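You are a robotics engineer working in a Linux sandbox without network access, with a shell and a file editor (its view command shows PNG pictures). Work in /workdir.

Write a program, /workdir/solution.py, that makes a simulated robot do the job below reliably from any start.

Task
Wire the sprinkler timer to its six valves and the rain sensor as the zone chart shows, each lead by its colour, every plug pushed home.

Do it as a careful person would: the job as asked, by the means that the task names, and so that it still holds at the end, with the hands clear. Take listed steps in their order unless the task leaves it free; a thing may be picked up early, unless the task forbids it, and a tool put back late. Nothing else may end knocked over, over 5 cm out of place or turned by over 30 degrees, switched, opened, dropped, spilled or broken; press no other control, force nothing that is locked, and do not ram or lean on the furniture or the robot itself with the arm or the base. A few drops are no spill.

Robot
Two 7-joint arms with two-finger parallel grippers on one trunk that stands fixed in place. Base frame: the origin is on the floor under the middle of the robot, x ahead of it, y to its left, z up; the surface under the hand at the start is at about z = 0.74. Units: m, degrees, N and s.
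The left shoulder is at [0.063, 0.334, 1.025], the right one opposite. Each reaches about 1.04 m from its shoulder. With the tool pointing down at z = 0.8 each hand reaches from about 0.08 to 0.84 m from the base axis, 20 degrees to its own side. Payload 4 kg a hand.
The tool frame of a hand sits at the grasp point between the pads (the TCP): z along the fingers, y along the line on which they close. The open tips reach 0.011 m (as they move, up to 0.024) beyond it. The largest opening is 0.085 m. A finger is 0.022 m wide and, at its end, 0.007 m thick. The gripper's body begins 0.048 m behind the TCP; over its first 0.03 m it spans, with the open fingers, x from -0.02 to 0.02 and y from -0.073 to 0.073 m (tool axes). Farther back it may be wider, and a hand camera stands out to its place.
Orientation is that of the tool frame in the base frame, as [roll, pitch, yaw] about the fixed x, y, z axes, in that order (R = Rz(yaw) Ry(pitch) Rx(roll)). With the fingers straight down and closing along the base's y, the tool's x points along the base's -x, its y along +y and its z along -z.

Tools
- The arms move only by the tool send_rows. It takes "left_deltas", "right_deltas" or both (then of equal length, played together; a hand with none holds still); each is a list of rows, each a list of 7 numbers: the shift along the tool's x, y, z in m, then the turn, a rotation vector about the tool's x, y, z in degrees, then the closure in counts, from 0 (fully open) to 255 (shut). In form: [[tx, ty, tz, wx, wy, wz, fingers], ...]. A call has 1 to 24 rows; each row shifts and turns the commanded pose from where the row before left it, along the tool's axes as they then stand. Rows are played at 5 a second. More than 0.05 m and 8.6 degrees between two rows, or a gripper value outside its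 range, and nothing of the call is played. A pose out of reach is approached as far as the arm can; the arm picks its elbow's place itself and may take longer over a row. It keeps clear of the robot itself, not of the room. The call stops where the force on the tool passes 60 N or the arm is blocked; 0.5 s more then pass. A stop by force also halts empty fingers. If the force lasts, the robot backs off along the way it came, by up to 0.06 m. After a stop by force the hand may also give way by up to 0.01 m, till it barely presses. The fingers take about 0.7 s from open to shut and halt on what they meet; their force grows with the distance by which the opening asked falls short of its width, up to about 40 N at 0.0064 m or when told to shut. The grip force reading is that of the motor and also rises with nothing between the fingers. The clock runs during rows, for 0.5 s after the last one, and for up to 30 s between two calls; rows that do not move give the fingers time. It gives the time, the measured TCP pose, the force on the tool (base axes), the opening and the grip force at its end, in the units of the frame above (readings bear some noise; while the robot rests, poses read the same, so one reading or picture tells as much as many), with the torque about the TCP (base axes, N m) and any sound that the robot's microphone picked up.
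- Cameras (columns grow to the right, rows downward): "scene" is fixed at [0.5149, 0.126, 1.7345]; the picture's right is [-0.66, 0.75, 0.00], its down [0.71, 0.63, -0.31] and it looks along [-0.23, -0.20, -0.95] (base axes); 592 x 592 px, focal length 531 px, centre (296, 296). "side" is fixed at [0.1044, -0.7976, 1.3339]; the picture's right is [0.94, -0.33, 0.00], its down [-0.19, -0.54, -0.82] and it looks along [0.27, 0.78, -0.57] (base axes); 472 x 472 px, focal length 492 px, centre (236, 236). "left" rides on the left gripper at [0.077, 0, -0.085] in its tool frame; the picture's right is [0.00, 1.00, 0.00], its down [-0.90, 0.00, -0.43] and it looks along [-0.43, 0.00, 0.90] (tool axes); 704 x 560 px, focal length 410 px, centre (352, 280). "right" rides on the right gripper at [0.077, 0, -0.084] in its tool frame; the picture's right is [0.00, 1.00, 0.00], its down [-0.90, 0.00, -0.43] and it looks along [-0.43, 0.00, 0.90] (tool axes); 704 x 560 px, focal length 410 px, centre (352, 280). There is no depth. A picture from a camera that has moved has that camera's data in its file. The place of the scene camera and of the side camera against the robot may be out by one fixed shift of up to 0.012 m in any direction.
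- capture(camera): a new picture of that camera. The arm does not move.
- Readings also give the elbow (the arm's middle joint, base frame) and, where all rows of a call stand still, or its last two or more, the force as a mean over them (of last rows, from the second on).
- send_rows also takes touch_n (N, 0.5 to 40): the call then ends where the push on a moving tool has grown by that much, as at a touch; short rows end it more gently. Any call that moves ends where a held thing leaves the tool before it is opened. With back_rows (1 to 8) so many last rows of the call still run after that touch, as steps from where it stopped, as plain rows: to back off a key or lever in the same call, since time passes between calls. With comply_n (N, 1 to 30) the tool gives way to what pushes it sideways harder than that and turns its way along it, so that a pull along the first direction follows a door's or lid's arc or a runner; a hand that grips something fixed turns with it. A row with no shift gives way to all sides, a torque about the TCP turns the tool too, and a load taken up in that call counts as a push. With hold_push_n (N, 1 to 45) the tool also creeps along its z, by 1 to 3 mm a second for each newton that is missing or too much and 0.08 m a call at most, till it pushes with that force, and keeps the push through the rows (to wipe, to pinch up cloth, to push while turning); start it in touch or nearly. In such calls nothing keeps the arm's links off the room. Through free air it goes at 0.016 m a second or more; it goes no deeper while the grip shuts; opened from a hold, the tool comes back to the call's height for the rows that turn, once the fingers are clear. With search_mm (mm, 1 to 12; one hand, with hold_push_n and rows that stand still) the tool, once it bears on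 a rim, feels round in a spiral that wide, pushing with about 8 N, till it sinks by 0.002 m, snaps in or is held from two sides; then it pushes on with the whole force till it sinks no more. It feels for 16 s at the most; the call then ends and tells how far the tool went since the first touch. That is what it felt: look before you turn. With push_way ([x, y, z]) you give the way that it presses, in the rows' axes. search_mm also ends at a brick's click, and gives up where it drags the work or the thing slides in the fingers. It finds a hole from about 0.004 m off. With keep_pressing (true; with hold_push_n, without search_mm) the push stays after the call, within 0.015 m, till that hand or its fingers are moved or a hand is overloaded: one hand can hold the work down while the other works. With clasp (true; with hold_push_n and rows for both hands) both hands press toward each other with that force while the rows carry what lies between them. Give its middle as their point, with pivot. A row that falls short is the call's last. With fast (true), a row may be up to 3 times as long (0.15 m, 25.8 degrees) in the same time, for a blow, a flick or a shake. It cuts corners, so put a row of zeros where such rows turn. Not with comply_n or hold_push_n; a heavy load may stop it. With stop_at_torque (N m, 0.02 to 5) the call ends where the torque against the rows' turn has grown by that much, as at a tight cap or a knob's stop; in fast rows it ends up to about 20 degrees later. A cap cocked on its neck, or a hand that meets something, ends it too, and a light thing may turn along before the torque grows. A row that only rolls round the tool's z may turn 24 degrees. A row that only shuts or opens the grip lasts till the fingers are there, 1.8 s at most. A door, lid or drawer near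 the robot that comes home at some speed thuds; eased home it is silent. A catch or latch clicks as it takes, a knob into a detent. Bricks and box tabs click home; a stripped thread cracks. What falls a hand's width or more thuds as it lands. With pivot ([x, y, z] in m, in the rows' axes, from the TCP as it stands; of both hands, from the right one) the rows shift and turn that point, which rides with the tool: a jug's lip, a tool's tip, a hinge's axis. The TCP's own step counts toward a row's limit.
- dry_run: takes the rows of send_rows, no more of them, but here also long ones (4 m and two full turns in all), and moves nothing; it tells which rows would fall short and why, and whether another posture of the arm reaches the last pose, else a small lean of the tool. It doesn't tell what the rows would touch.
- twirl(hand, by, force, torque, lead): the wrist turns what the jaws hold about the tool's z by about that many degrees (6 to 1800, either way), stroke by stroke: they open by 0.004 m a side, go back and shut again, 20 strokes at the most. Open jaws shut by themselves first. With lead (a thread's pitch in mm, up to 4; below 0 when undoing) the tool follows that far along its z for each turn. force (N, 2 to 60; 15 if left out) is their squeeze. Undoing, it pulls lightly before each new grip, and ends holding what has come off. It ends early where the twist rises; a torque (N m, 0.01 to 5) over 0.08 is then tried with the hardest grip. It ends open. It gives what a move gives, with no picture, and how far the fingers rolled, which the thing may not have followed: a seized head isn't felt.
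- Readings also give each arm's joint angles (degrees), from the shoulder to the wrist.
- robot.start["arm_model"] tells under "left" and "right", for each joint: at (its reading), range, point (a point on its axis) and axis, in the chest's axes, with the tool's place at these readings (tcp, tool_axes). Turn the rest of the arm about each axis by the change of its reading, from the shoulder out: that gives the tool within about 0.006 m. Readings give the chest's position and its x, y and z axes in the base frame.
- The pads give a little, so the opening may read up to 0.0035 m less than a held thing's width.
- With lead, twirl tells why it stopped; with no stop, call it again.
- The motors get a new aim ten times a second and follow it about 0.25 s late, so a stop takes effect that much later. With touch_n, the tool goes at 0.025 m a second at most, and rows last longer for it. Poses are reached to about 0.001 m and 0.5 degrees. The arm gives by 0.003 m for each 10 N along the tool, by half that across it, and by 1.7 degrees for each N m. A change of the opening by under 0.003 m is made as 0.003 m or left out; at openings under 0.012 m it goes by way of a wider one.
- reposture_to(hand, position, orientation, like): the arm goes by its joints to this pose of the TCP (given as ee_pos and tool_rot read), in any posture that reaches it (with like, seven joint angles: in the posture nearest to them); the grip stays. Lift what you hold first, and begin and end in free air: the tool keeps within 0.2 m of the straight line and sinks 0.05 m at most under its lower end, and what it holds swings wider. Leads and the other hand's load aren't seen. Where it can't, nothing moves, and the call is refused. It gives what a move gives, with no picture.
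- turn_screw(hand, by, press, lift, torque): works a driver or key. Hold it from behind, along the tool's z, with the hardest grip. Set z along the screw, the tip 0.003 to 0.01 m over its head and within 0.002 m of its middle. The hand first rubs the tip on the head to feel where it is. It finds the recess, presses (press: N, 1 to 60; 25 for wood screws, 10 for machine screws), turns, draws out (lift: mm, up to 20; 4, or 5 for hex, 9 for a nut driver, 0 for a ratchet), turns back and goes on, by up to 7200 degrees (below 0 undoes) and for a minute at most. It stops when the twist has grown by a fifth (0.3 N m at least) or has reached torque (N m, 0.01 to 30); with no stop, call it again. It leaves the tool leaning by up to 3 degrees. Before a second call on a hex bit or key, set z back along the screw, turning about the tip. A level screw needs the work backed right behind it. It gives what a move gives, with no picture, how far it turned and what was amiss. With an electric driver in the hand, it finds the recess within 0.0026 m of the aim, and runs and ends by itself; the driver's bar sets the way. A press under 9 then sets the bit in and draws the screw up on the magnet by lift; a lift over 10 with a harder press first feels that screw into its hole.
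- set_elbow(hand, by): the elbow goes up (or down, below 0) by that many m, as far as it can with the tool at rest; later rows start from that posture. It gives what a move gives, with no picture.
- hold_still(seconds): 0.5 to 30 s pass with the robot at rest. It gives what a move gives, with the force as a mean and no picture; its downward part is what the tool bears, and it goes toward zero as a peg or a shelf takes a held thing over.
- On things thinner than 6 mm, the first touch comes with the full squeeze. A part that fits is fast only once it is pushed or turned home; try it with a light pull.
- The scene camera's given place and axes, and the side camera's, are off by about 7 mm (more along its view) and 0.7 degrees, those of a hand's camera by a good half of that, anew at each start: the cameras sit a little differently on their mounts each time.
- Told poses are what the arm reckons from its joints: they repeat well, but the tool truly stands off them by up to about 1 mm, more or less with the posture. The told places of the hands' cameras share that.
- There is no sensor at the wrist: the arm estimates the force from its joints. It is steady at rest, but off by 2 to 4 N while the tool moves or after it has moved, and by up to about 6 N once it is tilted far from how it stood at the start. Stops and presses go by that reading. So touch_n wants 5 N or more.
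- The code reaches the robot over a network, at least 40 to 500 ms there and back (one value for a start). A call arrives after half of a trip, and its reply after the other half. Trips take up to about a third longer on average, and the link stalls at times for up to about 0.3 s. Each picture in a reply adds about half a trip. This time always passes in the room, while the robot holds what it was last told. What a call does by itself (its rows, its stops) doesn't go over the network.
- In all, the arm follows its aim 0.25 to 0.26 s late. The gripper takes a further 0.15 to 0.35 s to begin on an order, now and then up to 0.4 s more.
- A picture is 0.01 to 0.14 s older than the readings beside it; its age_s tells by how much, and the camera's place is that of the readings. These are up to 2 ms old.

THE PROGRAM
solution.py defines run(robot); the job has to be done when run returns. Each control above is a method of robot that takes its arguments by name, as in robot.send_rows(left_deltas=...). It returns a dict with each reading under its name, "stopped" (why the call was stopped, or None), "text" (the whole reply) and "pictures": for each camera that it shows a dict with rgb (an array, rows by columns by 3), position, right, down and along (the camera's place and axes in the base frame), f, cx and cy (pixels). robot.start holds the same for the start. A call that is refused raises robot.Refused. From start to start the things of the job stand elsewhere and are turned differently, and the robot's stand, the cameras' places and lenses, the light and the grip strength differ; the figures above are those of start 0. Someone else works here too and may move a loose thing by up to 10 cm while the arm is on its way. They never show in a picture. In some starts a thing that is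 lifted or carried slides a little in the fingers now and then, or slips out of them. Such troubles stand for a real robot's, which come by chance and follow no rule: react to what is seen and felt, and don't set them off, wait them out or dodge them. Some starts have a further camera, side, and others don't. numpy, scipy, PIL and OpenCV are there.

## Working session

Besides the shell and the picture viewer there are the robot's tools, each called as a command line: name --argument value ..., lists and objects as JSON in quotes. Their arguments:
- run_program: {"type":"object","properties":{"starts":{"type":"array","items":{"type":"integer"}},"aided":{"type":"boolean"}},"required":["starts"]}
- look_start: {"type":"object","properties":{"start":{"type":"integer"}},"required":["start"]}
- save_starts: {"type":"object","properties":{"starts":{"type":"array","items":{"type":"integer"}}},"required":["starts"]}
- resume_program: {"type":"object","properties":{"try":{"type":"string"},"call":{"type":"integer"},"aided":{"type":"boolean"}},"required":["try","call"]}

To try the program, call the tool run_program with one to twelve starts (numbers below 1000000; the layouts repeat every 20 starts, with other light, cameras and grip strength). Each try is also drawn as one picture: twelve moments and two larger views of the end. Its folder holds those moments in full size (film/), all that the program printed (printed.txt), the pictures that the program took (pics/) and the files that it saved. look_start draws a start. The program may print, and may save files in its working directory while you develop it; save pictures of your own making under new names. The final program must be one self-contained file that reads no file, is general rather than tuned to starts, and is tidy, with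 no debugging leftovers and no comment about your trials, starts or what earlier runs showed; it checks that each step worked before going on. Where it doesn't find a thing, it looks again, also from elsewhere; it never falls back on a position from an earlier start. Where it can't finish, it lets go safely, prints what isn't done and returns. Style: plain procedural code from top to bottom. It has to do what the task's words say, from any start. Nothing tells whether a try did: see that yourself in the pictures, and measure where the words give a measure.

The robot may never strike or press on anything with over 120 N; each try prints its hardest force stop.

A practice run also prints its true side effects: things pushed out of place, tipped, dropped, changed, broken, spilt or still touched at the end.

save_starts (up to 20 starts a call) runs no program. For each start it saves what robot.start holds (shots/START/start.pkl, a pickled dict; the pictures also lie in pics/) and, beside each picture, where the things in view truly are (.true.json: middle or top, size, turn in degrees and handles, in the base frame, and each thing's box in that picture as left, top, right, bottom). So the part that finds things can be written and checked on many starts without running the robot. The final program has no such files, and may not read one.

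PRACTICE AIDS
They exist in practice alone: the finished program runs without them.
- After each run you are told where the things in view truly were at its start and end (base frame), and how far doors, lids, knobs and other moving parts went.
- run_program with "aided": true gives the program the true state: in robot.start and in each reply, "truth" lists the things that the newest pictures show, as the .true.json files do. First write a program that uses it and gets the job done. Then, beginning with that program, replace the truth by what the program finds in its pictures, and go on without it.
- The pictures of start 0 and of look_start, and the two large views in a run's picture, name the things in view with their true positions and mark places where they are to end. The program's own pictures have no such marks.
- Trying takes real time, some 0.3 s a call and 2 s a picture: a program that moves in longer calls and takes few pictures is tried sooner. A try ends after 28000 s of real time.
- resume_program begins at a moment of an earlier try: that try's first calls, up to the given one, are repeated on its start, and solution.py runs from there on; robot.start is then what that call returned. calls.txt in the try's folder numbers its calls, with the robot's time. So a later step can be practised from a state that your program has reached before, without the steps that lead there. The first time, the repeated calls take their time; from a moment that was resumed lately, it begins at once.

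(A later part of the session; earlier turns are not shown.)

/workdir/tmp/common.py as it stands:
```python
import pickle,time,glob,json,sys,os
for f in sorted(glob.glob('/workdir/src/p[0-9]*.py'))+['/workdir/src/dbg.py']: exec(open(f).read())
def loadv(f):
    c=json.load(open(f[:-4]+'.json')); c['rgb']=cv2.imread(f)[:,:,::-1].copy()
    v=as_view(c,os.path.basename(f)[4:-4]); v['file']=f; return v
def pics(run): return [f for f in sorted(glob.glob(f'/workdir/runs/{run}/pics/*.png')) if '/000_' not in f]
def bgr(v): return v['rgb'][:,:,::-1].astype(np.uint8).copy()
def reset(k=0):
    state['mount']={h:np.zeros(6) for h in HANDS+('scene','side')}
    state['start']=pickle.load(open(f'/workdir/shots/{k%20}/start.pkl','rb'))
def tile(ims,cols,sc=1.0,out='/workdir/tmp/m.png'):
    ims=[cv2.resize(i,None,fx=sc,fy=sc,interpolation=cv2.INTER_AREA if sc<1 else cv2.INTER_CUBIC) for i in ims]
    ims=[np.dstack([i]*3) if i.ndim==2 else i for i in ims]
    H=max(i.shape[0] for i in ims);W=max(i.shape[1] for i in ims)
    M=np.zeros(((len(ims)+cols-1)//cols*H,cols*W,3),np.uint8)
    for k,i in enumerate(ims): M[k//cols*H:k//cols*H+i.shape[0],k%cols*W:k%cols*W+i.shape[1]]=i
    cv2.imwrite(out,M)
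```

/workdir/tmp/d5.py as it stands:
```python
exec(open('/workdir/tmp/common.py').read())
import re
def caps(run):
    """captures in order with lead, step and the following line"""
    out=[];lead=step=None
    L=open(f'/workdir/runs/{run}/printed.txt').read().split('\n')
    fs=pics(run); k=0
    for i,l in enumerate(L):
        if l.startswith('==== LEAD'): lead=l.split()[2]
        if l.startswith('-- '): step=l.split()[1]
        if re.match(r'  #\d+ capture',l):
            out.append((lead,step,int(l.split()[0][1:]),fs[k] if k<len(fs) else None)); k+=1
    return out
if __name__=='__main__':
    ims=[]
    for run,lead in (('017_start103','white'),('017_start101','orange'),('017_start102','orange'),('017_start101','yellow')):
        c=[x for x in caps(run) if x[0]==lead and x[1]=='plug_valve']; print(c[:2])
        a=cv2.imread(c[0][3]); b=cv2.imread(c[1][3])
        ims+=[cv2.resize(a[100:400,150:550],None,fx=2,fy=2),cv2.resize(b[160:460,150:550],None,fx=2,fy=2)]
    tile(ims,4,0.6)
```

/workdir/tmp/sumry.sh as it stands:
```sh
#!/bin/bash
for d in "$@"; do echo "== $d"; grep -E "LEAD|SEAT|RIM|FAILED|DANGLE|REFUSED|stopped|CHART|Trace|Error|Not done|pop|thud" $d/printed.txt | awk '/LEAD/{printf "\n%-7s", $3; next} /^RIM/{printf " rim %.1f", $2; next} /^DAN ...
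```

```bash
cd /workdir; cp -r runs/023_start109 runs/023_start116 keep/; cp -r src src_023; tmp/sumry.sh runs/023_* | grep -v '^$' | cut -c1-200
```

```text
== runs/023_start109
   CHART [1, 4, 0, 5, 2, 3, 6]
purple  dang 1.00 rim 11.0 T:9.5 rim 10.3 T:9.3
green   dang 1.00 rim 10.2 T:9.5 rim 10.4 T:10.2
orange  dang 0.99 rim 10.9 T:9.3 rim 12.4 T:9.3
blue    dang 1.00 rim 9.5 T:9.5 rim 8.7 T:9.2
white   dang 0.99 rim 7.4 T:9.5 rim 10.5 T:7.3
red     dang 1.00 rim 8.8 T:9.3 rim 8.9 T:9.4
yellow 
     #745 1213.0 send r [0.3426, 0.0954, 1.1429] [178, -47, -5] F [-0.5, 1.4, -18.0] w 0.0135 q [62, 24, -32, 81, 59, 90, -104] ['stops so far: 1', 'stopped in row 13 (right hand): the arm was blocked
 dang 0.23
   FAILED catch
     #748 1217.4 send r [0.3677, 0.1009, 1.0386] [180, -56, -5] F [-2.0, -0.1, -0.4] w 0.0 q [66, 32, -26, 96, 71, 81, -125] ['heard: thud, thud', 'stops so far: 1']
 dang 0.37
   FAILED catch
   FAILED pick
     #775 1289.7 send l [0.238, 0.0477, 0.8821] [176, 10, 115] F [1.8, 0.8, 4.4] w 0.0321 q [70, 12, 11, 131, 1, 26, -175] ['stops so far: 2, the hardest at 75 N', 'stopped in row 5 (left hand): the f
   Traceback (most recent call last):
   TypeError: unsupported operand type(s) for -: 'NoneType' and 'float'
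== runs/023_start110
   CHART [1, 4, 0, 5, 2, 3, 6]
purple  dang 1.00 rim 8.2 T:9.6 rim 10.6 T:9.3
green   dang 1.00 rim 9.1 T:9.4 rim 11.5 T:9.5
orange  dang 1.00 rim 9.3 T:9.3 rim 13.3 F:-0.8 F:-0.2 T:8.8
blue    dang 1.00 rim 11.3 F:0.9 F:0.3 T:10.0 rim 8.6 T:9.2
white   dang 0.98 rim 11.3 T:8.8 rim 9.2 T:9.6
red     dang 0.99 rim 8.9 T:9.3 rim 9.3 T:9.5
yellow  dang 1.00 rim 9.2 T:9.5 rim 8.7 T:9.4
== runs/023_start111
   CHART [1, 4, 0, 5, 2, 3, 6]
purple  dang 1.00 rim 9.5 T:9.3 rim 10.8 T:9.2
green   dang 1.00 rim 9.4 T:9.3 rim 11.1 T:10.1
orange 
      REFUSED reposture_to it found no way there; nothing moved {'hand': 'left', 'position': array([ 0.47, -0.04,  1.05]), 'like': array([  59.01,   12.98,    0.  ,  118.92,   89.53,   30.98, -114.41]
 dang 1.00 rim 9.7 T:9.1 rim 9.6 T:9.4
blue    dang 1.00 rim 10.4 T:9.2 rim 8.9 T:9.7
white   dang 0.96 rim 8.1 T:9.3 rim 10.4 T:9.4
red     dang 1.00 rim 11.0 T:9.5 rim 8.7 T:9.2
yellow  dang 1.00 rim 9.6 T:9.4 rim 9.6 T:9.6
== runs/023_start112
   CHART [1, 4, 0, 5, 2, 3, 6]
purple  dang 1.00 rim 10.5 T:9.6 rim 11.6 T:9.5
green   dang 1.00 rim 8.0 T:9.1 rim 11.2 T:9.5
orange  dang 1.00 rim 10.1 T:9.4 rim 10.6 T:9.4
blue    dang 1.00 rim 7.0 T:9.5 rim 9.5 T:9.1
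white   dang 0.92 rim 10.0 T:9.6 rim 9.8 T:10.4
red     dang 1.00 rim 9.5 T:9.6 rim 7.7 T:9.4
yellow  dang 1.00 rim 8.1 T:9.2 rim 7.8 T:9.3
== runs/023_start113
   CHART [1, 4, 0, 5, 2, 3, 6]
purple  dang 1.00 rim 12.3 T:9.5 rim 9.9 T:9.6
green   dang 0.99 rim 11.0 T:9.4 rim 12.2 T:9.5
orange  dang 0.98 rim 14.6 T:9.4 rim 10.0 T:9.4
blue    dang 1.00 rim 8.3 T:9.2 rim 9.9 T:9.4
white   dang 0.96 rim 7.6 T:9.4 rim 7.5 T:9.2
red     dang 1.00 rim 9.0 T:9.1 rim 8.2 T:9.4
yellow  dang 1.00 rim 8.9 T:9.7 rim 9.3 T:9.3
== runs/023_start114
   CHART [1, 4, 0, 5, 2, 3, 6]
purple  dang 1.00 rim 10.1 T:9.4 rim 11.0 T:9.4
green   dang 1.00 rim 10.4 T:9.4 rim 10.4 T:9.1
orange 
     #275 523.4 send r [0.3454, -0.2768, 0.7807] [-180, 0, -87] F [0.1, -0.5, 0.7] w 0.0264 q [9, 29, -1, 136, 3, 15, -100] ["stopped in row 5 (right hand): the force on the tool changed by as much as
 dang 1.00 rim 10.6 T:9.0 rim 11.7 T:9.2
blue    dang 1.00 rim 10.3 T:9.2 rim 9.9 T:9.3
white   dang 0.93 rim 9.0 T:9.3 rim 8.3 T:9.3
red     dang 1.00 rim 10.2 T:9.0 rim 11.2 T:10.0
yellow  dang 1.00 rim 10.8 T:9.8 rim 9.2 T:9.5
== runs/023_start115
   CHART [1, 4, 0, 5, 2, 3, 6]
purple  dang 1.00 rim 11.5 T:9.3 rim 13.3 T:9.2
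green   dang 0.99 rim 11.6 T:9.0 rim 10.9 T:9.2
orange  dang 0.98 rim 10.9 T:9.6 rim 10.9 T:9.3
blue    dang 1.00 rim 10.6 T:9.6 rim 9.4 T:9.4
white   dang 0.98 rim 8.5 T:9.5 rim 8.8 T:9.5
red     dang 1.00 rim 9.7 T:9.5 rim 9.9 T:9.5
yellow  dang 1.00 rim 9.6 T:9.0 rim 9.4 T:9.3
== runs/023_start116
   CHART [1, 4, 0, 5, 2, 3, 6]
purple  dang 1.00 rim 7.8 T:8.1 rim 12.8 T:9.5
green   dang 1.00 rim 9.1 T:9.4 rim 10.7 T:9.4
orange  dang 1.00 rim 8.9 T:9.5 rim 12.1 T:8.8
blue    dang 1.00 rim 7.9 T:9.3 rim 9.2 T:9.3
white   dang 0.96
   FAILED plug_port
   FAILED plug_port
      REFUSED reposture_to it found no way there; nothing moved {'hand': 'left', 'position': array([0.42, 0.36, 1.08]), 'like': array([-5.  ,  7.01,  0.  , 92.71, -0.  , 80.29,  4.99]), 'orientation':
      REFUSED reposture_to it found no way there; nothing moved {'hand': 'left', 'position': array([0.42, 0.36, 1.08]), 'like': array([-26.36,   8.38, -25.  ,  92.05,   3.58,  80.37,   0.99]), 'orient
      REFUSED reposture_to it found no way there; nothing moved {'hand': 'left', 'position': array([0.42, 0.36, 1.08]), 'like': array([16.74,  6.88, 25.  , 93.41, -2.94, 80.36,  8.59]), 'orientation':
      REFUSED reposture_to it found no way there; nothing moved {'hand': 'left', 'position': array([0.42, 0.36, 1.08]), 'like': array([-45.88,  11.8 , -50.  ,  91.49,   9.12,  80.98,  -4.97]), 'orient
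      REFUSED reposture_to it found no way there; nothing moved {'hand': 'left', 'position': array([0.42, 0.36, 1.08]), 'like': array([37.63,  8.25, 50.  , 93.97, -6.39, 80.77, 13.1 ]), 'orientation':
     #539 982.2 send r [0.483, 0.3098, 0.8946] [-180, -12, 20] F [0.3, 0.0, -1.8] w 0.0269 q [59, 76, -22, 3, 30, 92, -39] ['heard: thud']
 dang 0.60
   FAILED catch
 dang 0.60
   FAILED catch
      REFUSED reposture_to it found no way there; nothing moved {'hand': 'left', 'position': array([0.42, 0.36, 1.08]), 'like': array([-5.  ,  7.01,  0.  , 92.71, -0.  , 80.29,  4.99]), 'orientation':
      REFUSED reposture_to it found no way there; nothing moved {'hand': 'left', 'position': array([0.42, 0.36, 1.08]), 'like': array([-26.36,   8.38, -25.  ,  92.05,   3.58,  80.37,   0.99]), 'orient
      REFUSED reposture_to it found no way there; nothing moved {'hand': 'left', 'position': array([0.42, 0.36, 1.08]), 'like': array([16.74,  6.88, 25.  , 93.41, -2.94, 80.36,  8.59]), 'orientation':
      REFUSED reposture_to it found no way there; nothing moved {'hand': 'left', 'position': array([0.42, 0.36, 1.08]), 'like': array([-45.88,  11.8 , -50.  ,  91.49,   9.12,  80.98,  -4.97]), 'orient
      REFUSED reposture_to it found no way there; nothing moved {'hand': 'left', 'position': array([0.42, 0.36, 1.08]), 'like': array([37.63,  8.25, 50.  , 93.97, -6.39, 80.77, 13.1 ]), 'orientation':
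 dang 0.49
   FAILED catch
     #620 1200.6 send r [0.5534, 0.3309, 1.0272] [-179, -28, 44] F [1.6, 1.9, 0.7] w 0.0128 q [60, 64, 54, 13, -49, 80, -4] ["stopped in row 20 (right hand): the force on the tool changed by as much a
     #621 1201.8 send r [0.5543, 0.3305, 1.0269] [-179, -28, 45] F [2.4, 0.0, 1.0] w 0.0269 q [59, 64, 54, 12, -49, 80, -4] ['heard: thud']
   FAILED pick
red     dang 1.00 rim 9.6 F:0.8 T:9.4 rim 7.7 T:9.3
yellow  dang 0.90 rim 11.6 F:0.7 F:-0.1 F:0.2 T:9.3 rim 7.8 F:7.2 rim 7.5 F:0.6 F:0.0 F:0.2 T:9.1
   Not done: the lead for port 7 is not plugged in at its port.
   Not done: the lead for port 7 is not plugged in at its valve.
== runs/023_start117
   CHART [1, 4, 0, 5, 2, 3, 6]
purple  dang 1.00 rim 12.0 T:9.4 rim 11.6 T:9.5
green   dang 1.00 rim 11.3 T:9.3 rim 11.6 T:9.3
orange  dang 0.94 rim 10.6 T:9.4 rim 14.0 T:9.4
blue    dang 1.00 rim 10.3 T:9.2 rim 10.2 T:9.6
white   dang 0.92 rim 7.9 T:9.3 rim 9.1 T:9.6
red     dang 1.00 rim 9.9 T:9.5 rim 13.0 T:9.3
yellow  dang 0.92 rim 8.9 T:9.6 rim 8.4 T:9.6
== runs/023_start118
   CHART [1, 4, 0, 5, 2, 3, 6]
purple  dang 1.00 rim 10.3 T:9.6 rim 11.6 T:9.4
green   dang 0.99 rim 12.0 T:9.2 rim 11.2 T:9.4
orange  dang 0.99 rim 11.4 T:9.3 rim 12.6 T:9.2
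blue    dang 1.00 rim 8.8 T:9.4 rim 9.2 T:9.6
white   dang 0.98 rim 7.8 T:9.3 rim 11.7 T:9.3
red     dang 1.00 rim 9.8 T:9.1 rim 9.7 F:0.0 F:0.1 T:9.5
yellow  dang 0.92 rim 9.1 T:9.4 rim 9.0 T:9.6
== runs/023_start119
      REFUSED reposture_to it found no way there; nothing moved {'hand': 'left', 'position': array([ 0.4 , -0.21,  1.  ]), 'like': array([57.46, 49.49,  0.  , 39.32, -0.26, 90.77, 32.53]), 'orientatio
      REFUSED reposture_to it found no way there; nothing moved {'hand': 'left', 'position': array([ 0.4 , -0.21,  1.  ]), 'like': array([ 50.05,  51.49, -25.  ,  38.65,  19.12,  92.03,  24.61]), 'ori
      REFUSED reposture_to it found no way there; nothing moved {'hand': 'left', 'position': array([ 0.4 , -0.21,  1.  ]), 'like': array([ 65.32,  50.05,  25.  ,  40.09, -19.24,  92.13,  40.48]), 'ori
      REFUSED reposture_to it found no way there; nothing moved {'hand': 'left', 'position': array([ 0.4 , -0.21,  1.  ]), 'like': array([ 44.35,  55.88, -50.  ,  38.05,  39.52,  96.05,  17.25]), 'ori
      REFUSED reposture_to it found no way there; nothing moved {'hand': 'left', 'position': array([ 0.4 , -0.21,  1.  ]), 'like': array([ 72.19,  53.38,  50.  ,  40.61, -38.62,  96.39,  47.9 ]), 'ori
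   CHART [1, 4, 0, 5, 2, 3, 6]
purple  dang 0.99 rim 8.5 T:9.4 rim 11.8 T:9.4
green   dang 0.99 rim 7.3 T:9.7 rim 10.2 T:9.6
orange  dang 0.96 rim 7.9 T:9.3 rim 11.6 T:9.7
blue    dang 1.00 rim 8.0 T:9.4 rim 9.5 T:9.8
white   dang 0.96 rim 8.4 T:9.3 rim 9.1 T:10.1
red     dang 1.00 rim 9.6 T:9.1 rim 10.6 T:9.3
yellow  dang 1.00 rim 8.5 T:9.4 rim 8.4 F:0.4 F:0.2 F:-0.5 T:9.6
== runs/023_start120
   CHART [1, 4, 0, 5, 2, 3, 6]
purple  dang 1.00 rim 7.9 T:9.2 rim 10.5 T:9.4
green   dang 1.00 rim 8.1 T:9.0 rim 11.3 T:9.6
orange  dang 1.00 rim 9.1 T:9.2 rim 10.6 T:9.3
blue    dang 1.00 rim 8.9 T:9.4 rim 8.8 T:9.1
white   dang 0.98 rim 7.7 F:0.1 F:0.2 F:0.4 T:9.3 rim 9.1 T:10.2
red     dang 0.99 rim 9.3 F:0.2 F:0.1 F:-0.4 F:0.1 F:-0.8 T:9.5 rim 8.6 T:9.1
yellow  dang 0.99 rim 9.2 T:9.3 rim 8.4 T:9.8
```

View /workdir/runs/023_start109/film.png

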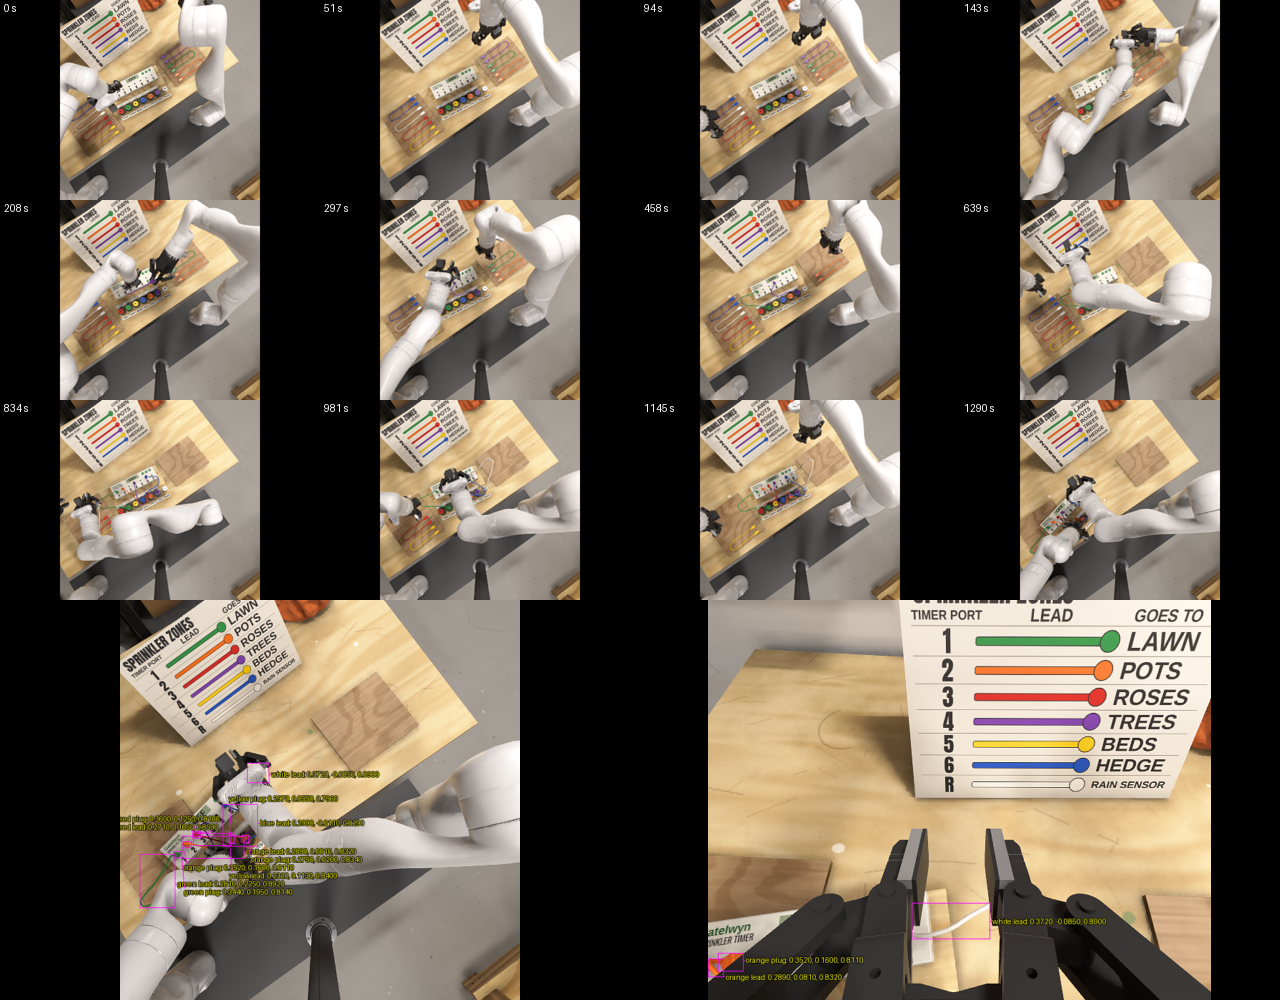

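```bash
cd /workdir; sed -n '/==== LEAD yellow/,/FAILED pick/p' runs/023_start109/printed.txt | cut -c1-250; python - <<'E'
exec(open('/workdir/tmp/d5.py').read().split("if __name__")[0])
c=[x for x in caps('023_start109') if x[0]=='yellow'][:9]; print([x[1:3] for x in c])
tile([cv2.imread(x[3]) for x in c],3,0.8)
E
```

```text
==== LEAD yellow
-- pick
  #715 1137.1 send r [0.3197, 0.0053, 1.0298] [-180, 0, -7] F [-0.8, -0.1, 0.1] w 0.0267 q [37, 18, -21, 89, 6, 74, -65] 
  #716 1141.4 repo r [0.4198, -0.3599, 1.0804] [180, 0, 0] F [-1.1, -1.2, -0.9] w 0.0267 q [-5, 7, -1, 93, 0, 80, 5] 
  #717 1145.4 repo l [0.3552, 0.1654, 1.0003] [-180, 0, 90] F [-0.4, 0.1, 0.2] w 0.0264 q [26, 7, -4, 108, 0, 65, -119] 
  #718 1146.2 send l [0.3552, 0.1656, 1.0004] [-180, 0, 90] F [-0.4, 0.1, 0.2] w 0.0264 q [26, 7, -4, 108, 0, 65, -119] 
  #719 capture left
PLUGS [(np.float64(0.9833341344662273), array([0.2768, 0.0987, 0.7556]), array([ 0.0523, -0.9986,  0.    ])), (np.float64(0.9695113025122722), array([0.2408, 0.0967, 0.7556]), array([ 0.0523, -0.9986,  0.    ]))]
MEET 0.3 -5 [0.3856 0.1001 0.895 ]
  #720 1148.7 send l [0.3121, 0.0857, 0.8937] [180, 0, 93] F [0.4, -0.3, 0.2] w 0.0264 q [41, 18, -4, 117, 2, 45, -139] 
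  #721 1156.1 repo r [0.3689, -0.1382, 1.0471] [-180, -55, -5] F [-0.8, -0.3, -0.5] w 0.0267 q [47, 0, -27, 134, 69, 60, -125] 
  #722 capture left
  #723 1158.0 send l [0.2414, 0.0826, 0.844] [180, 0, 93] F [1.9, -0.3, -0.3] w 0.0264 q [50, 20, -4, 129, 2, 31, -149] 
  #724 capture left
NEAR (np.float64(0.9952598730483603), array([0.2408, 0.0947, 0.7556]), array([ 0.0523, -0.9986,  0.    ])) STEREO 0.9949 [ 0.  0. -1.]
  #725 1159.4 send l [0.2419, 0.0808, 0.7917] [180, 0, 93] F [0.0, -0.2, 1.4] w 0.0264 q [52, 28, -2, 131, 3, 21, -150] 
  #726 1161.0 send l [0.241, 0.0809, 0.7746] [180, 0, 93] F [1.2, -0.6, 0.5] w 0.0264 q [53, 31, -2, 132, 3, 17, -150] 
  #727 1162.2 send l [0.2415, 0.0805, 0.7748] [-180, 0, 93] F [0.8, 0.2, -0.7] w 0.0132 q [52, 31, -2, 132, 3, 17, -150] 
  #728 1164.5 send l [0.2402, 0.1007, 0.8999] [-180, 0, 93] F [0.6, -0.4, -1.5] w 0.0132 q [49, 11, -3, 126, 1, 43, -145] 
  #729 capture left

-- first_handover
  #730 1169.5 send l [0.3995, 0.1179, 0.8863] [-90, -35, 175] F [-1.8, -1.1, 1.8] w 0.0129 q [-16, 65, -1, 115, -70, 89, -125] 
  #731 1172.0 send r [0.3186, 0.1054, 1.0308] [-180, -55, -5] F [-0.3, 0.2, -1.6] w 0.0267 q [69, 33, -30, 96, 69, 86, -129] 
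  #732 1173.7 send r [0.3197, 0.1048, 0.9412] [180, -55, -5] F [-1.6, 0.9, -2.0] w 0.0516 q [70, 41, -28, 102, 74, 82, -142] 
  #733 1176.0 send r [0.3698, 0.1002, 0.9074] [-180, -55, -6] F [-1.8, -0.3, -2.0] w 0.0516 q [66, 44, -26, 103, 80, 76, -143] 
  #734 1181.6 send r [0.3687, 0.1, 0.907] [-180, -55, -6] F [-1.4, -2.2, -0.5] w 0.0132 q [66, 44, -26, 103, 79, 76, -143] 
  #735 1182.8 send l [0.3993, 0.1177, 0.8863] [-90, -35, 175] F [-1.3, -0.6, 1.6] w 0.0267 q [-16, 65, -1, 115, -70, 89, -125] 
  #736 1184.9 send l [0.409, 0.2279, 0.8863] [-90, -35, 175] F [-1.1, -2.1, 3.1] w 0.0267 q [-25, 66, 5, 106, -58, 98, -130] 
  #737 capture right

-- catch
  #738 1189.4 send l [0.3352, 0.2174, 0.9449] [46, 90, -49] F [0.4, -1.3, 1.1] w 0.0852 q [-50, 60, -22, 121, -45, 77, -14] 
  #739 1192.8 send r [0.3678, 0.0991, 1.02] [178, -54, -4] F [-2.9, -5.7, -21.3] w 0.0135 q [63, 33, -30, 97, 71, 81, -125] 
  #740 capture left
  #741 1198.3 send r [0.3674, 0.1009, 1.0442] [179, -54, -4] F [-2.1, -3.4, -21.3] w 0.0135 q [63, 31, -30, 95, 70, 82, -122] 
  #742 1203.7 send r [0.3667, 0.1002, 1.0648] [-180, -54, -5] F [-1.1, -2.9, -25.0] w 0.0135 q [62, 29, -30, 94, 69, 83, -120] 
  #743 1209.0 send r [0.3664, 0.1009, 1.0895] [-180, -54, -5] F [-1.0, -4.3, -24.8] w 0.0135 q [63, 28, -30, 91, 68, 84, -116] 
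  #744 1209.8 send r [0.3665, 0.1008, 1.0895] [-180, -54, -5] F [-0.9, -4.3, -24.8] w 0.0135 q [63, 28, -30, 91, 68, 84, -116] 
  #745 1213.0 send r [0.3426, 0.0954, 1.1429] [178, -47, -5] F [-0.5, 1.4, -18.0] w 0.0135 q [62, 24, -32, 81, 59, 90, -104] ['stops so far: 1', 'stopped in row 13 (right hand): the arm was blocked (hand on something outside); the commanded pose is n
  #746 capture left
DANGLE 0.2262 [0.2888 0.1066 0.854 ] [-37.   0. -30.]
FAILED catch
-- catch
  #747 1214.2 send l [0.3352, 0.2176, 0.9446] [35, 90, -60] F [0.1, -2.3, 1.5] w 0.0852 q [-50, 60, -22, 121, -45, 77, -14] ['stops so far: 1']
  #748 1217.4 send r [0.3677, 0.1009, 1.0386] [180, -56, -5] F [-2.0, -0.1, -0.4] w 0.0 q [66, 32, -26, 96, 71, 81, -125] ['heard: thud, thud', 'stops so far: 1']
  #749 capture left
  #750 1222.9 send r [0.3688, 0.1008, 1.0597] [180, -55, -5] F [-0.1, 0.8, -2.5] w 0.0 q [65, 30, -27, 94, 69, 82, -121] ['stops so far: 1']
  #751 1228.2 send r [0.3687, 0.1005, 1.0834] [-180, -55, -5] F [0.0, 0.4, -0.9] w 0.0 q [64, 28, -27, 92, 68, 83, -117] ['stops so far: 1']
  #752 1230.0 send r [0.3681, 0.101, 1.0878] [-180, -55, -5] F [-0.3, 0.4, -2.3] w 0.0 q [64, 27, -27, 91, 68, 83, -116] ['stops so far: 1']
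  #753 1233.2 send r [0.3685, 0.101, 1.1876] [-180, -55, -5] F [-2.7, -0.5, 0.0] w 0.0 q [65, 23, -28, 78, 64, 91, -101] ['stops so far: 1']
  #754 capture left
DANGLE 0.3748 [0.3087 0.1048 0.858 ] [-17.  -0. -26.]
FAILED catch
-- pick
  #755 1234.6 send r [0.3685, 0.1011, 1.1871] [180, -55, -5] F [-2.0, 0.5, 0.1] w 0.0267 q [65, 23, -28, 79, 65, 91, -102] ['stops so far: 1']
  #756 1236.6 send r [0.3191, 0.1053, 1.2221] [180, -55, -5] F [-0.4, 1.1, -2.1] w 0.0267 q [71, 22, -28, 73, 64, 99, -100] ['stops so far: 1']
  #757 1242.6 repo r [0.4199, -0.3601, 1.0797] [-180, 0, 0] F [-0.1, 0.4, 0.5] w 0.0267 q [-7, 7, -2, 93, 0, 80, 5] ['stops so far: 1']
  #758 1243.8 send l [0.3356, 0.2172, 0.9998] [-97, 90, 168] F [-0.7, -0.7, 2.7] w 0.0852 q [-50, 51, -24, 123, -48, 82, -19] ['stops so far: 1']
  #759 1249.6 repo l [0.356, 0.1655, 0.9996] [-180, 0, 90] F [0.8, -0.1, -1.0] w 0.0852 q [26, 8, -3, 108, 0, 65, -119] ['stops so far: 1']
  #760 1251.1 send l [0.356, 0.1655, 0.9996] [-180, 0, 90] F [0.8, -0.1, -1.0] w 0.0264 q [26, 8, -3, 108, 0, 65, -119] ['stops so far: 1']
  #761 capture left
PLUGS [(np.float64(0.9408737054065194), array([0.2128, 0.2767, 0.7556]), array([-0.342 ,  0.9397,  0.    ])), (np.float64(0.6917276776482494), array([0.2458, 0.1427, 0.7556]), array([ 0.5592, -0.829 ,  0.    ]))]
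MEET 0.7 5 [0.4318 0.1655 0.895 ]
  #762 1254.4 send l [0.3119, 0.1708, 0.8941] [180, 0, 124] F [1.9, 0.7, 2.9] w 0.0264 q [32, 12, 0, 126, 0, 42, -156] ['stops so far: 1']
  #763 1261.5 repo r [0.4146, -0.076, 1.0473] [179, -55, 6] F [0.6, -0.6, -1.3] w 0.0267 q [64, 4, -2, 130, 80, 47, -121] ['stops so far: 1']
  #764 capture left
  #765 1263.2 send l [0.257, 0.1327, 0.8495] [179, 0, 124] F [6.1, 7.4, 17.8] w 0.0276 q [48, 16, 3, 133, 0, 31, -169] ['stops so far: 1']
  #766 capture left
FAILED pick
[('pick', 719), ('pick', 722), ('pick', 724), ('pick', 729), ('first_handover', 737), ('catch', 740), ('catch', 746), ('catch', 749), ('catch', 754)]
```

View /workdir/tmp/m.png

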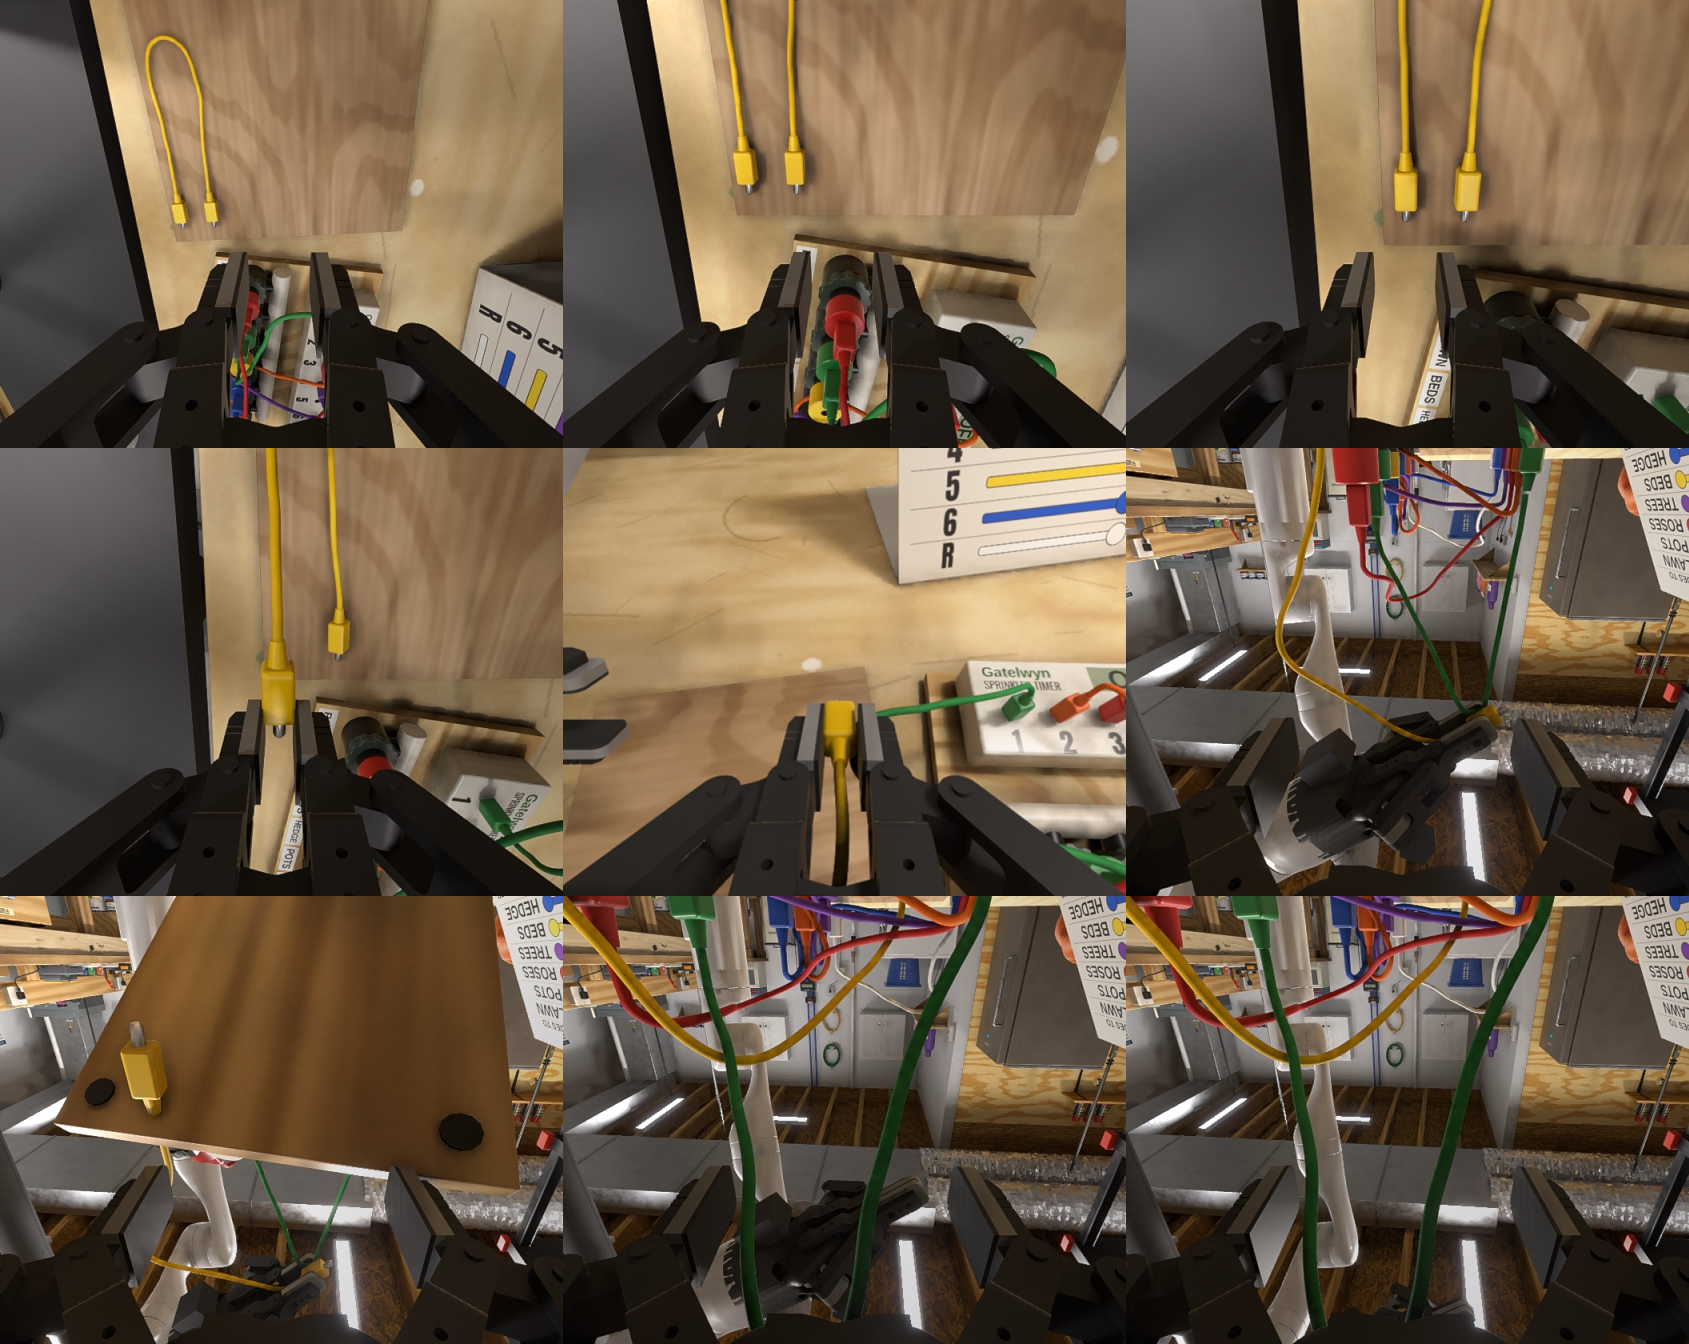

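```bash
cd /workdir; wc -l src/*.py; cat mk.sh; cat src/p0_head.py src/p1_arm.py src/p2_cam.py
```

```text
   29 src/dbg.py
   44 src/p0_head.py
  135 src/p1_arm.py
   40 src/p2_cam.py
  117 src/p3_board.py
   88 src/p4_colour.py
  115 src/p5_plug.py
   86 src/p6_grip.py
  411 src/p7_steps.py
   12 src/res.py
  180 src/t_full.py
   16 src/t_run.py
   13 src/t_survey.py
   11 src/t_x.py
 1297 total
#!/bin/bash
cd /workdir; cat src/p[0-9]*.py src/dbg.py "$@" > solution.py; python -m py_compile solution.py
"""Wire the sprinkler timer to its valves and the rain sensor, lead by lead."""
import cv2
import numpy as np
from scipy.ndimage import map_coordinates
from scipy.optimize import least_squares
from scipy.spatial.transform import Rotation

X, Y, Z = np.eye(3)
HANDS = ("left", "right")
SIDE = {"left": 1, "right": -1}
OTHER = {"left": "right", "right": "left"}

OPEN, HALF_OPEN, NARROW, SHUT = 0, 100, 175, 255
WRIST = 0.31
CAMERA_PLACE, CAMERA_TILT = np.array([0.077, 0, -0.085]), 25.5

TABLE_Z = 0.74
PORT_PITCH, VALVE_PITCH, ROW_GAP = 0.036, 0.045, 0.108
PORT_HEIGHT, VALVE_HEIGHT = 0.050, 0.078
LYING_HEIGHT, SEATED_HEIGHT = 0.0155, 0.012
HANG_BEHIND, HANG_LIFT = 0.06, 0.28
COARSE, FINE = 0.002, 0.0005

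state = {}


def unit(v):
    return np.asarray(v, float) / np.linalg.norm(v)


def frame(z, x):
    """The rotation whose z axis is z and whose x axis lies nearest to x."""
    z = unit(z)
    x = unit(x - np.dot(x, z) * z)
    return np.column_stack([x, np.cross(z, x), z])


def turn(axis, degrees):
    return Rotation.from_rotvec(unit(axis) * np.radians(degrees)).as_matrix()


def heading(degrees):
    return turn(Z, degrees) @ X


# ---------------------------------------------------------------- arms

def arm_chain(hand, angles):
    """Tool place, tool axes, joint points and joint axes of an arm at these joint angles."""
    model = state["start"]["arm_model"][hand]
    chest = np.array(state["start"]["chest position"])
    rotation, shift, points, axes = np.eye(3), np.zeros(3), [], []
    for point, axis, change in zip(model["point"], model["axis"], angles - model["at"]):
        points.append(rotation @ (chest + point) + shift)
        axes.append(rotation @ unit(axis))
        step = turn(axes[-1], change)
        rotation, shift = step @ rotation, step @ (shift - points[-1]) + points[-1]
    tool_axes = frame(model["tool_axes"][2], np.array(model["tool_axes"][0]))
    return rotation @ (chest + model["tcp"]) + shift, rotation @ tool_axes, np.array(points), np.array(axes)


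def posture(hand, place, axes, swivel=0):
    """Joint angles with the elbow up for a tool pose, or None where it is out of comfortable reach."""
    model = state["start"]["arm_model"][hand]
    wrist = place - WRIST * axes[:, 2]
    outward = wrist - model["point"][1] - state["start"]["chest position"]
    if not 0.255 < np.linalg.norm(outward) < 0.72:
        return None
    angles = np.array([-SIDE[hand] * np.degrees(np.arctan2(outward[1], outward[0])), 30, swivel, 95, 0, 50, 0.0])
    for _ in range(80):
        now_place, now_axes, points, joint_axes = arm_chain(hand, angles)
        now_wrist = now_place - WRIST * now_axes[:, 2]
        error = np.append(wrist - now_wrist, 0.3 * Rotation.from_matrix(axes @ now_axes.T).as_rotvec())
        if np.linalg.norm(error) < 1e-3:
            break
        jacobian = np.vstack([np.cross(joint_axes, now_wrist - points).T, 0.3 * joint_axes.T])
        jacobian[:, 2] = 0
        step = np.degrees(jacobian.T @ np.linalg.solve(jacobian @ jacobian.T + 1e-5 * np.eye(6), error))
        angles += step * min(1, 20 / np.abs(step).max())
    else:
        return None
    if abs(wrap(angles[4])) > 120:
        angles[4:] = angles[4] + 180, -angles[5], angles[6] + 180
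    angles = wrap(angles)
    low, high = np.array(model["range"]).T
    return angles if np.all((angles > low + 2) & (angles < high - 2)) else None


def wrap(degrees):
    return (degrees + 180) % 360 - 180


def note(reply):
    state["reading"] = reply
    return reply


def heard(sound):
    return any(line.startswith("heard") and sound in line for line in state["reading"]["text"].splitlines())


def pose(hand):
    reading = state["reading"]
    axes = Rotation.from_euler("xyz", reading[hand + "_tool_rot"], degrees=True).as_matrix()
    return np.array(reading[hand + "_ee_pos"], float), axes


def swing(robot, hand, place, axes):
    """Go to a pose by the joints, which also sets the elbow and the wrist right."""
    for swivel in (0, -25, 25, -50, 50):
        angles = posture(hand, place, axes, swivel)
        if angles is None:
            continue
        try:
            note(robot.reposture_to(hand=hand, position=place.tolist(), like=angles.tolist(),
                                    orientation=Rotation.from_matrix(axes).as_euler("xyz", degrees=True).tolist()))
        except robot.Refused:
            continue
        return np.linalg.norm(pose(hand)[0] - place) < 0.01
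    return False


def look(robot, hand):
    return as_view(robot.capture(camera=hand)["pictures"][hand], hand)


def viewpoint(target, distance, azimuth, tilt):
    """The tool pose whose camera looks at a target from this distance, azimuth and tilt off the vertical."""
    back = turn(heading(azimuth + 90), tilt) @ Z
    axes = frame(-back, heading(azimuth)) @ turn(Y, CAMERA_TILT)
    return target + distance * back - axes @ CAMERA_PLACE, axes


def look_at(robot, hand, target, distance, azimuth, tilt):
    """A picture of the target, with the hand leaning as far as the arm's reach asks; None if there is no way."""
    place, axes = viewpoint(target, distance, azimuth, tilt)
    shoulder = state["start"]["arm_model"][hand]["point"][1]
    for lean in (0, 8, -8, 16, -16, 24, -24, 32, -32):
        leaning = turn(np.cross(Z, shoulder - target), lean)
        if swing(robot, hand, target + leaning @ (place - target), leaning @ axes):
            note(robot.hold_still(seconds=0.5))
            return look(robot, hand)
    return None


def move(robot, goals, speed=0.2, **options):
    """Take the hands in straight lines to their goals, {hand: (place, axes)}, starting and ending gently."""
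    paths = {}
    for hand, (place, axes) in goals.items():
        now_place, now_axes = pose(hand)
        paths[hand] = now_axes, place - now_place, Rotation.from_matrix(now_axes.T @ axes).as_rotvec()
    steps = max(max(np.linalg.norm(shift) / (0.2 * speed), np.degrees(np.linalg.norm(twist)) / 8)
                for _, shift, twist in paths.values())
    pace = np.convolve(np.ones(int(steps) + 1), np.ones(min(4, int(steps) + 1)))
    done = np.append(0, np.cumsum(pace)) / pace.sum()
    rows = {hand: [[*map(float, shift * share @ axes @ Rotation.from_rotvec(twist * before).as_matrix()),
                    *map(float, np.degrees(twist * share)), state["fingers"][hand]]
                   for before, share in zip(done, np.diff(done))]
            for hand, (axes, shift, twist) in paths.items()}
    held = sum(map(has_plug, HANDS))
    for first in range(0, len(done) - 1, 24):
        reply = note(robot.send_rows(**{hand + "_deltas": rows[hand][first:first + 24] for hand in rows}, **options))
        if reply["stopped"]:
            return sum(map(has_plug, HANDS)) < held and move(robot, goals, speed, **options)
    return all(np.linalg.norm(pose(hand)[0] - goals[hand][0]) < 0.03 for hand in goals)


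def set_fingers(robot, hand, closure):
    state["fingers"][hand] = closure
    note(robot.send_rows(**{hand + "_deltas": [[0, 0, 0, 0, 0, 0, closure]]}))


def holds(hand):
    return state["fingers"][hand] == SHUT and state["reading"][hand + "_width"] > 0.002


def has_plug(hand):
    return holds(hand) and 0.011 < state["reading"][hand + "_width"] < 0.015


# ---------------------------------------------------------------- pictures

def as_view(picture, hand):
    axes = np.column_stack([picture["right"], picture["down"], picture["along"]])
    rgb = np.asarray(picture["rgb"], np.float32)
    return {"hand": hand, "rgb": rgb, "light": rgb.max(axis=2),
            "place": np.array(picture["position"], float), "axes": Rotation.from_matrix(axes).as_matrix(),
            "f": picture["f"], "centre": np.array([picture["cx"] - 0.5, picture["cy"] - 0.5])}


def camera_pose(view, mount=None):
    """Place and axes of a view's camera, corrected for the error of its mount."""
    mount = state["mount"][view["hand"]] if mount is None else mount
    return view["place"] + view["axes"] @ mount[:3], view["axes"] @ Rotation.from_rotvec(mount[3:]).as_matrix()


def project(view, points, mount=None):
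    place, axes = camera_pose(view, mount)
    local = (np.asarray(points) - place) @ axes
    return view["centre"] + view["f"] * local[..., :2] / np.maximum(local[..., 2:], 1e-3)


def sight(view, pixel):
    """The camera's place and the direction in which it sees a pixel."""
    place, axes = camera_pose(view)
    return place, unit(axes @ np.append((np.asarray(pixel) - view["centre"]) / view["f"], 1))


def level_grid(middle, half, step):
    """Points of a level square round a middle; the first index runs along x, the second along y."""
    ticks = np.arange(-round(half / step), round(half / step) + 1) * step
    return middle + ticks[:, None, None] * X + ticks[None, :, None] * Y


def sample(view, image, points):
    """An image of this view, read at the places where the points appear."""
    pixels = project(view, points).astype(np.float32)
    return cv2.remap(image, pixels[..., 0], pixels[..., 1], cv2.INTER_LINEAR)
```

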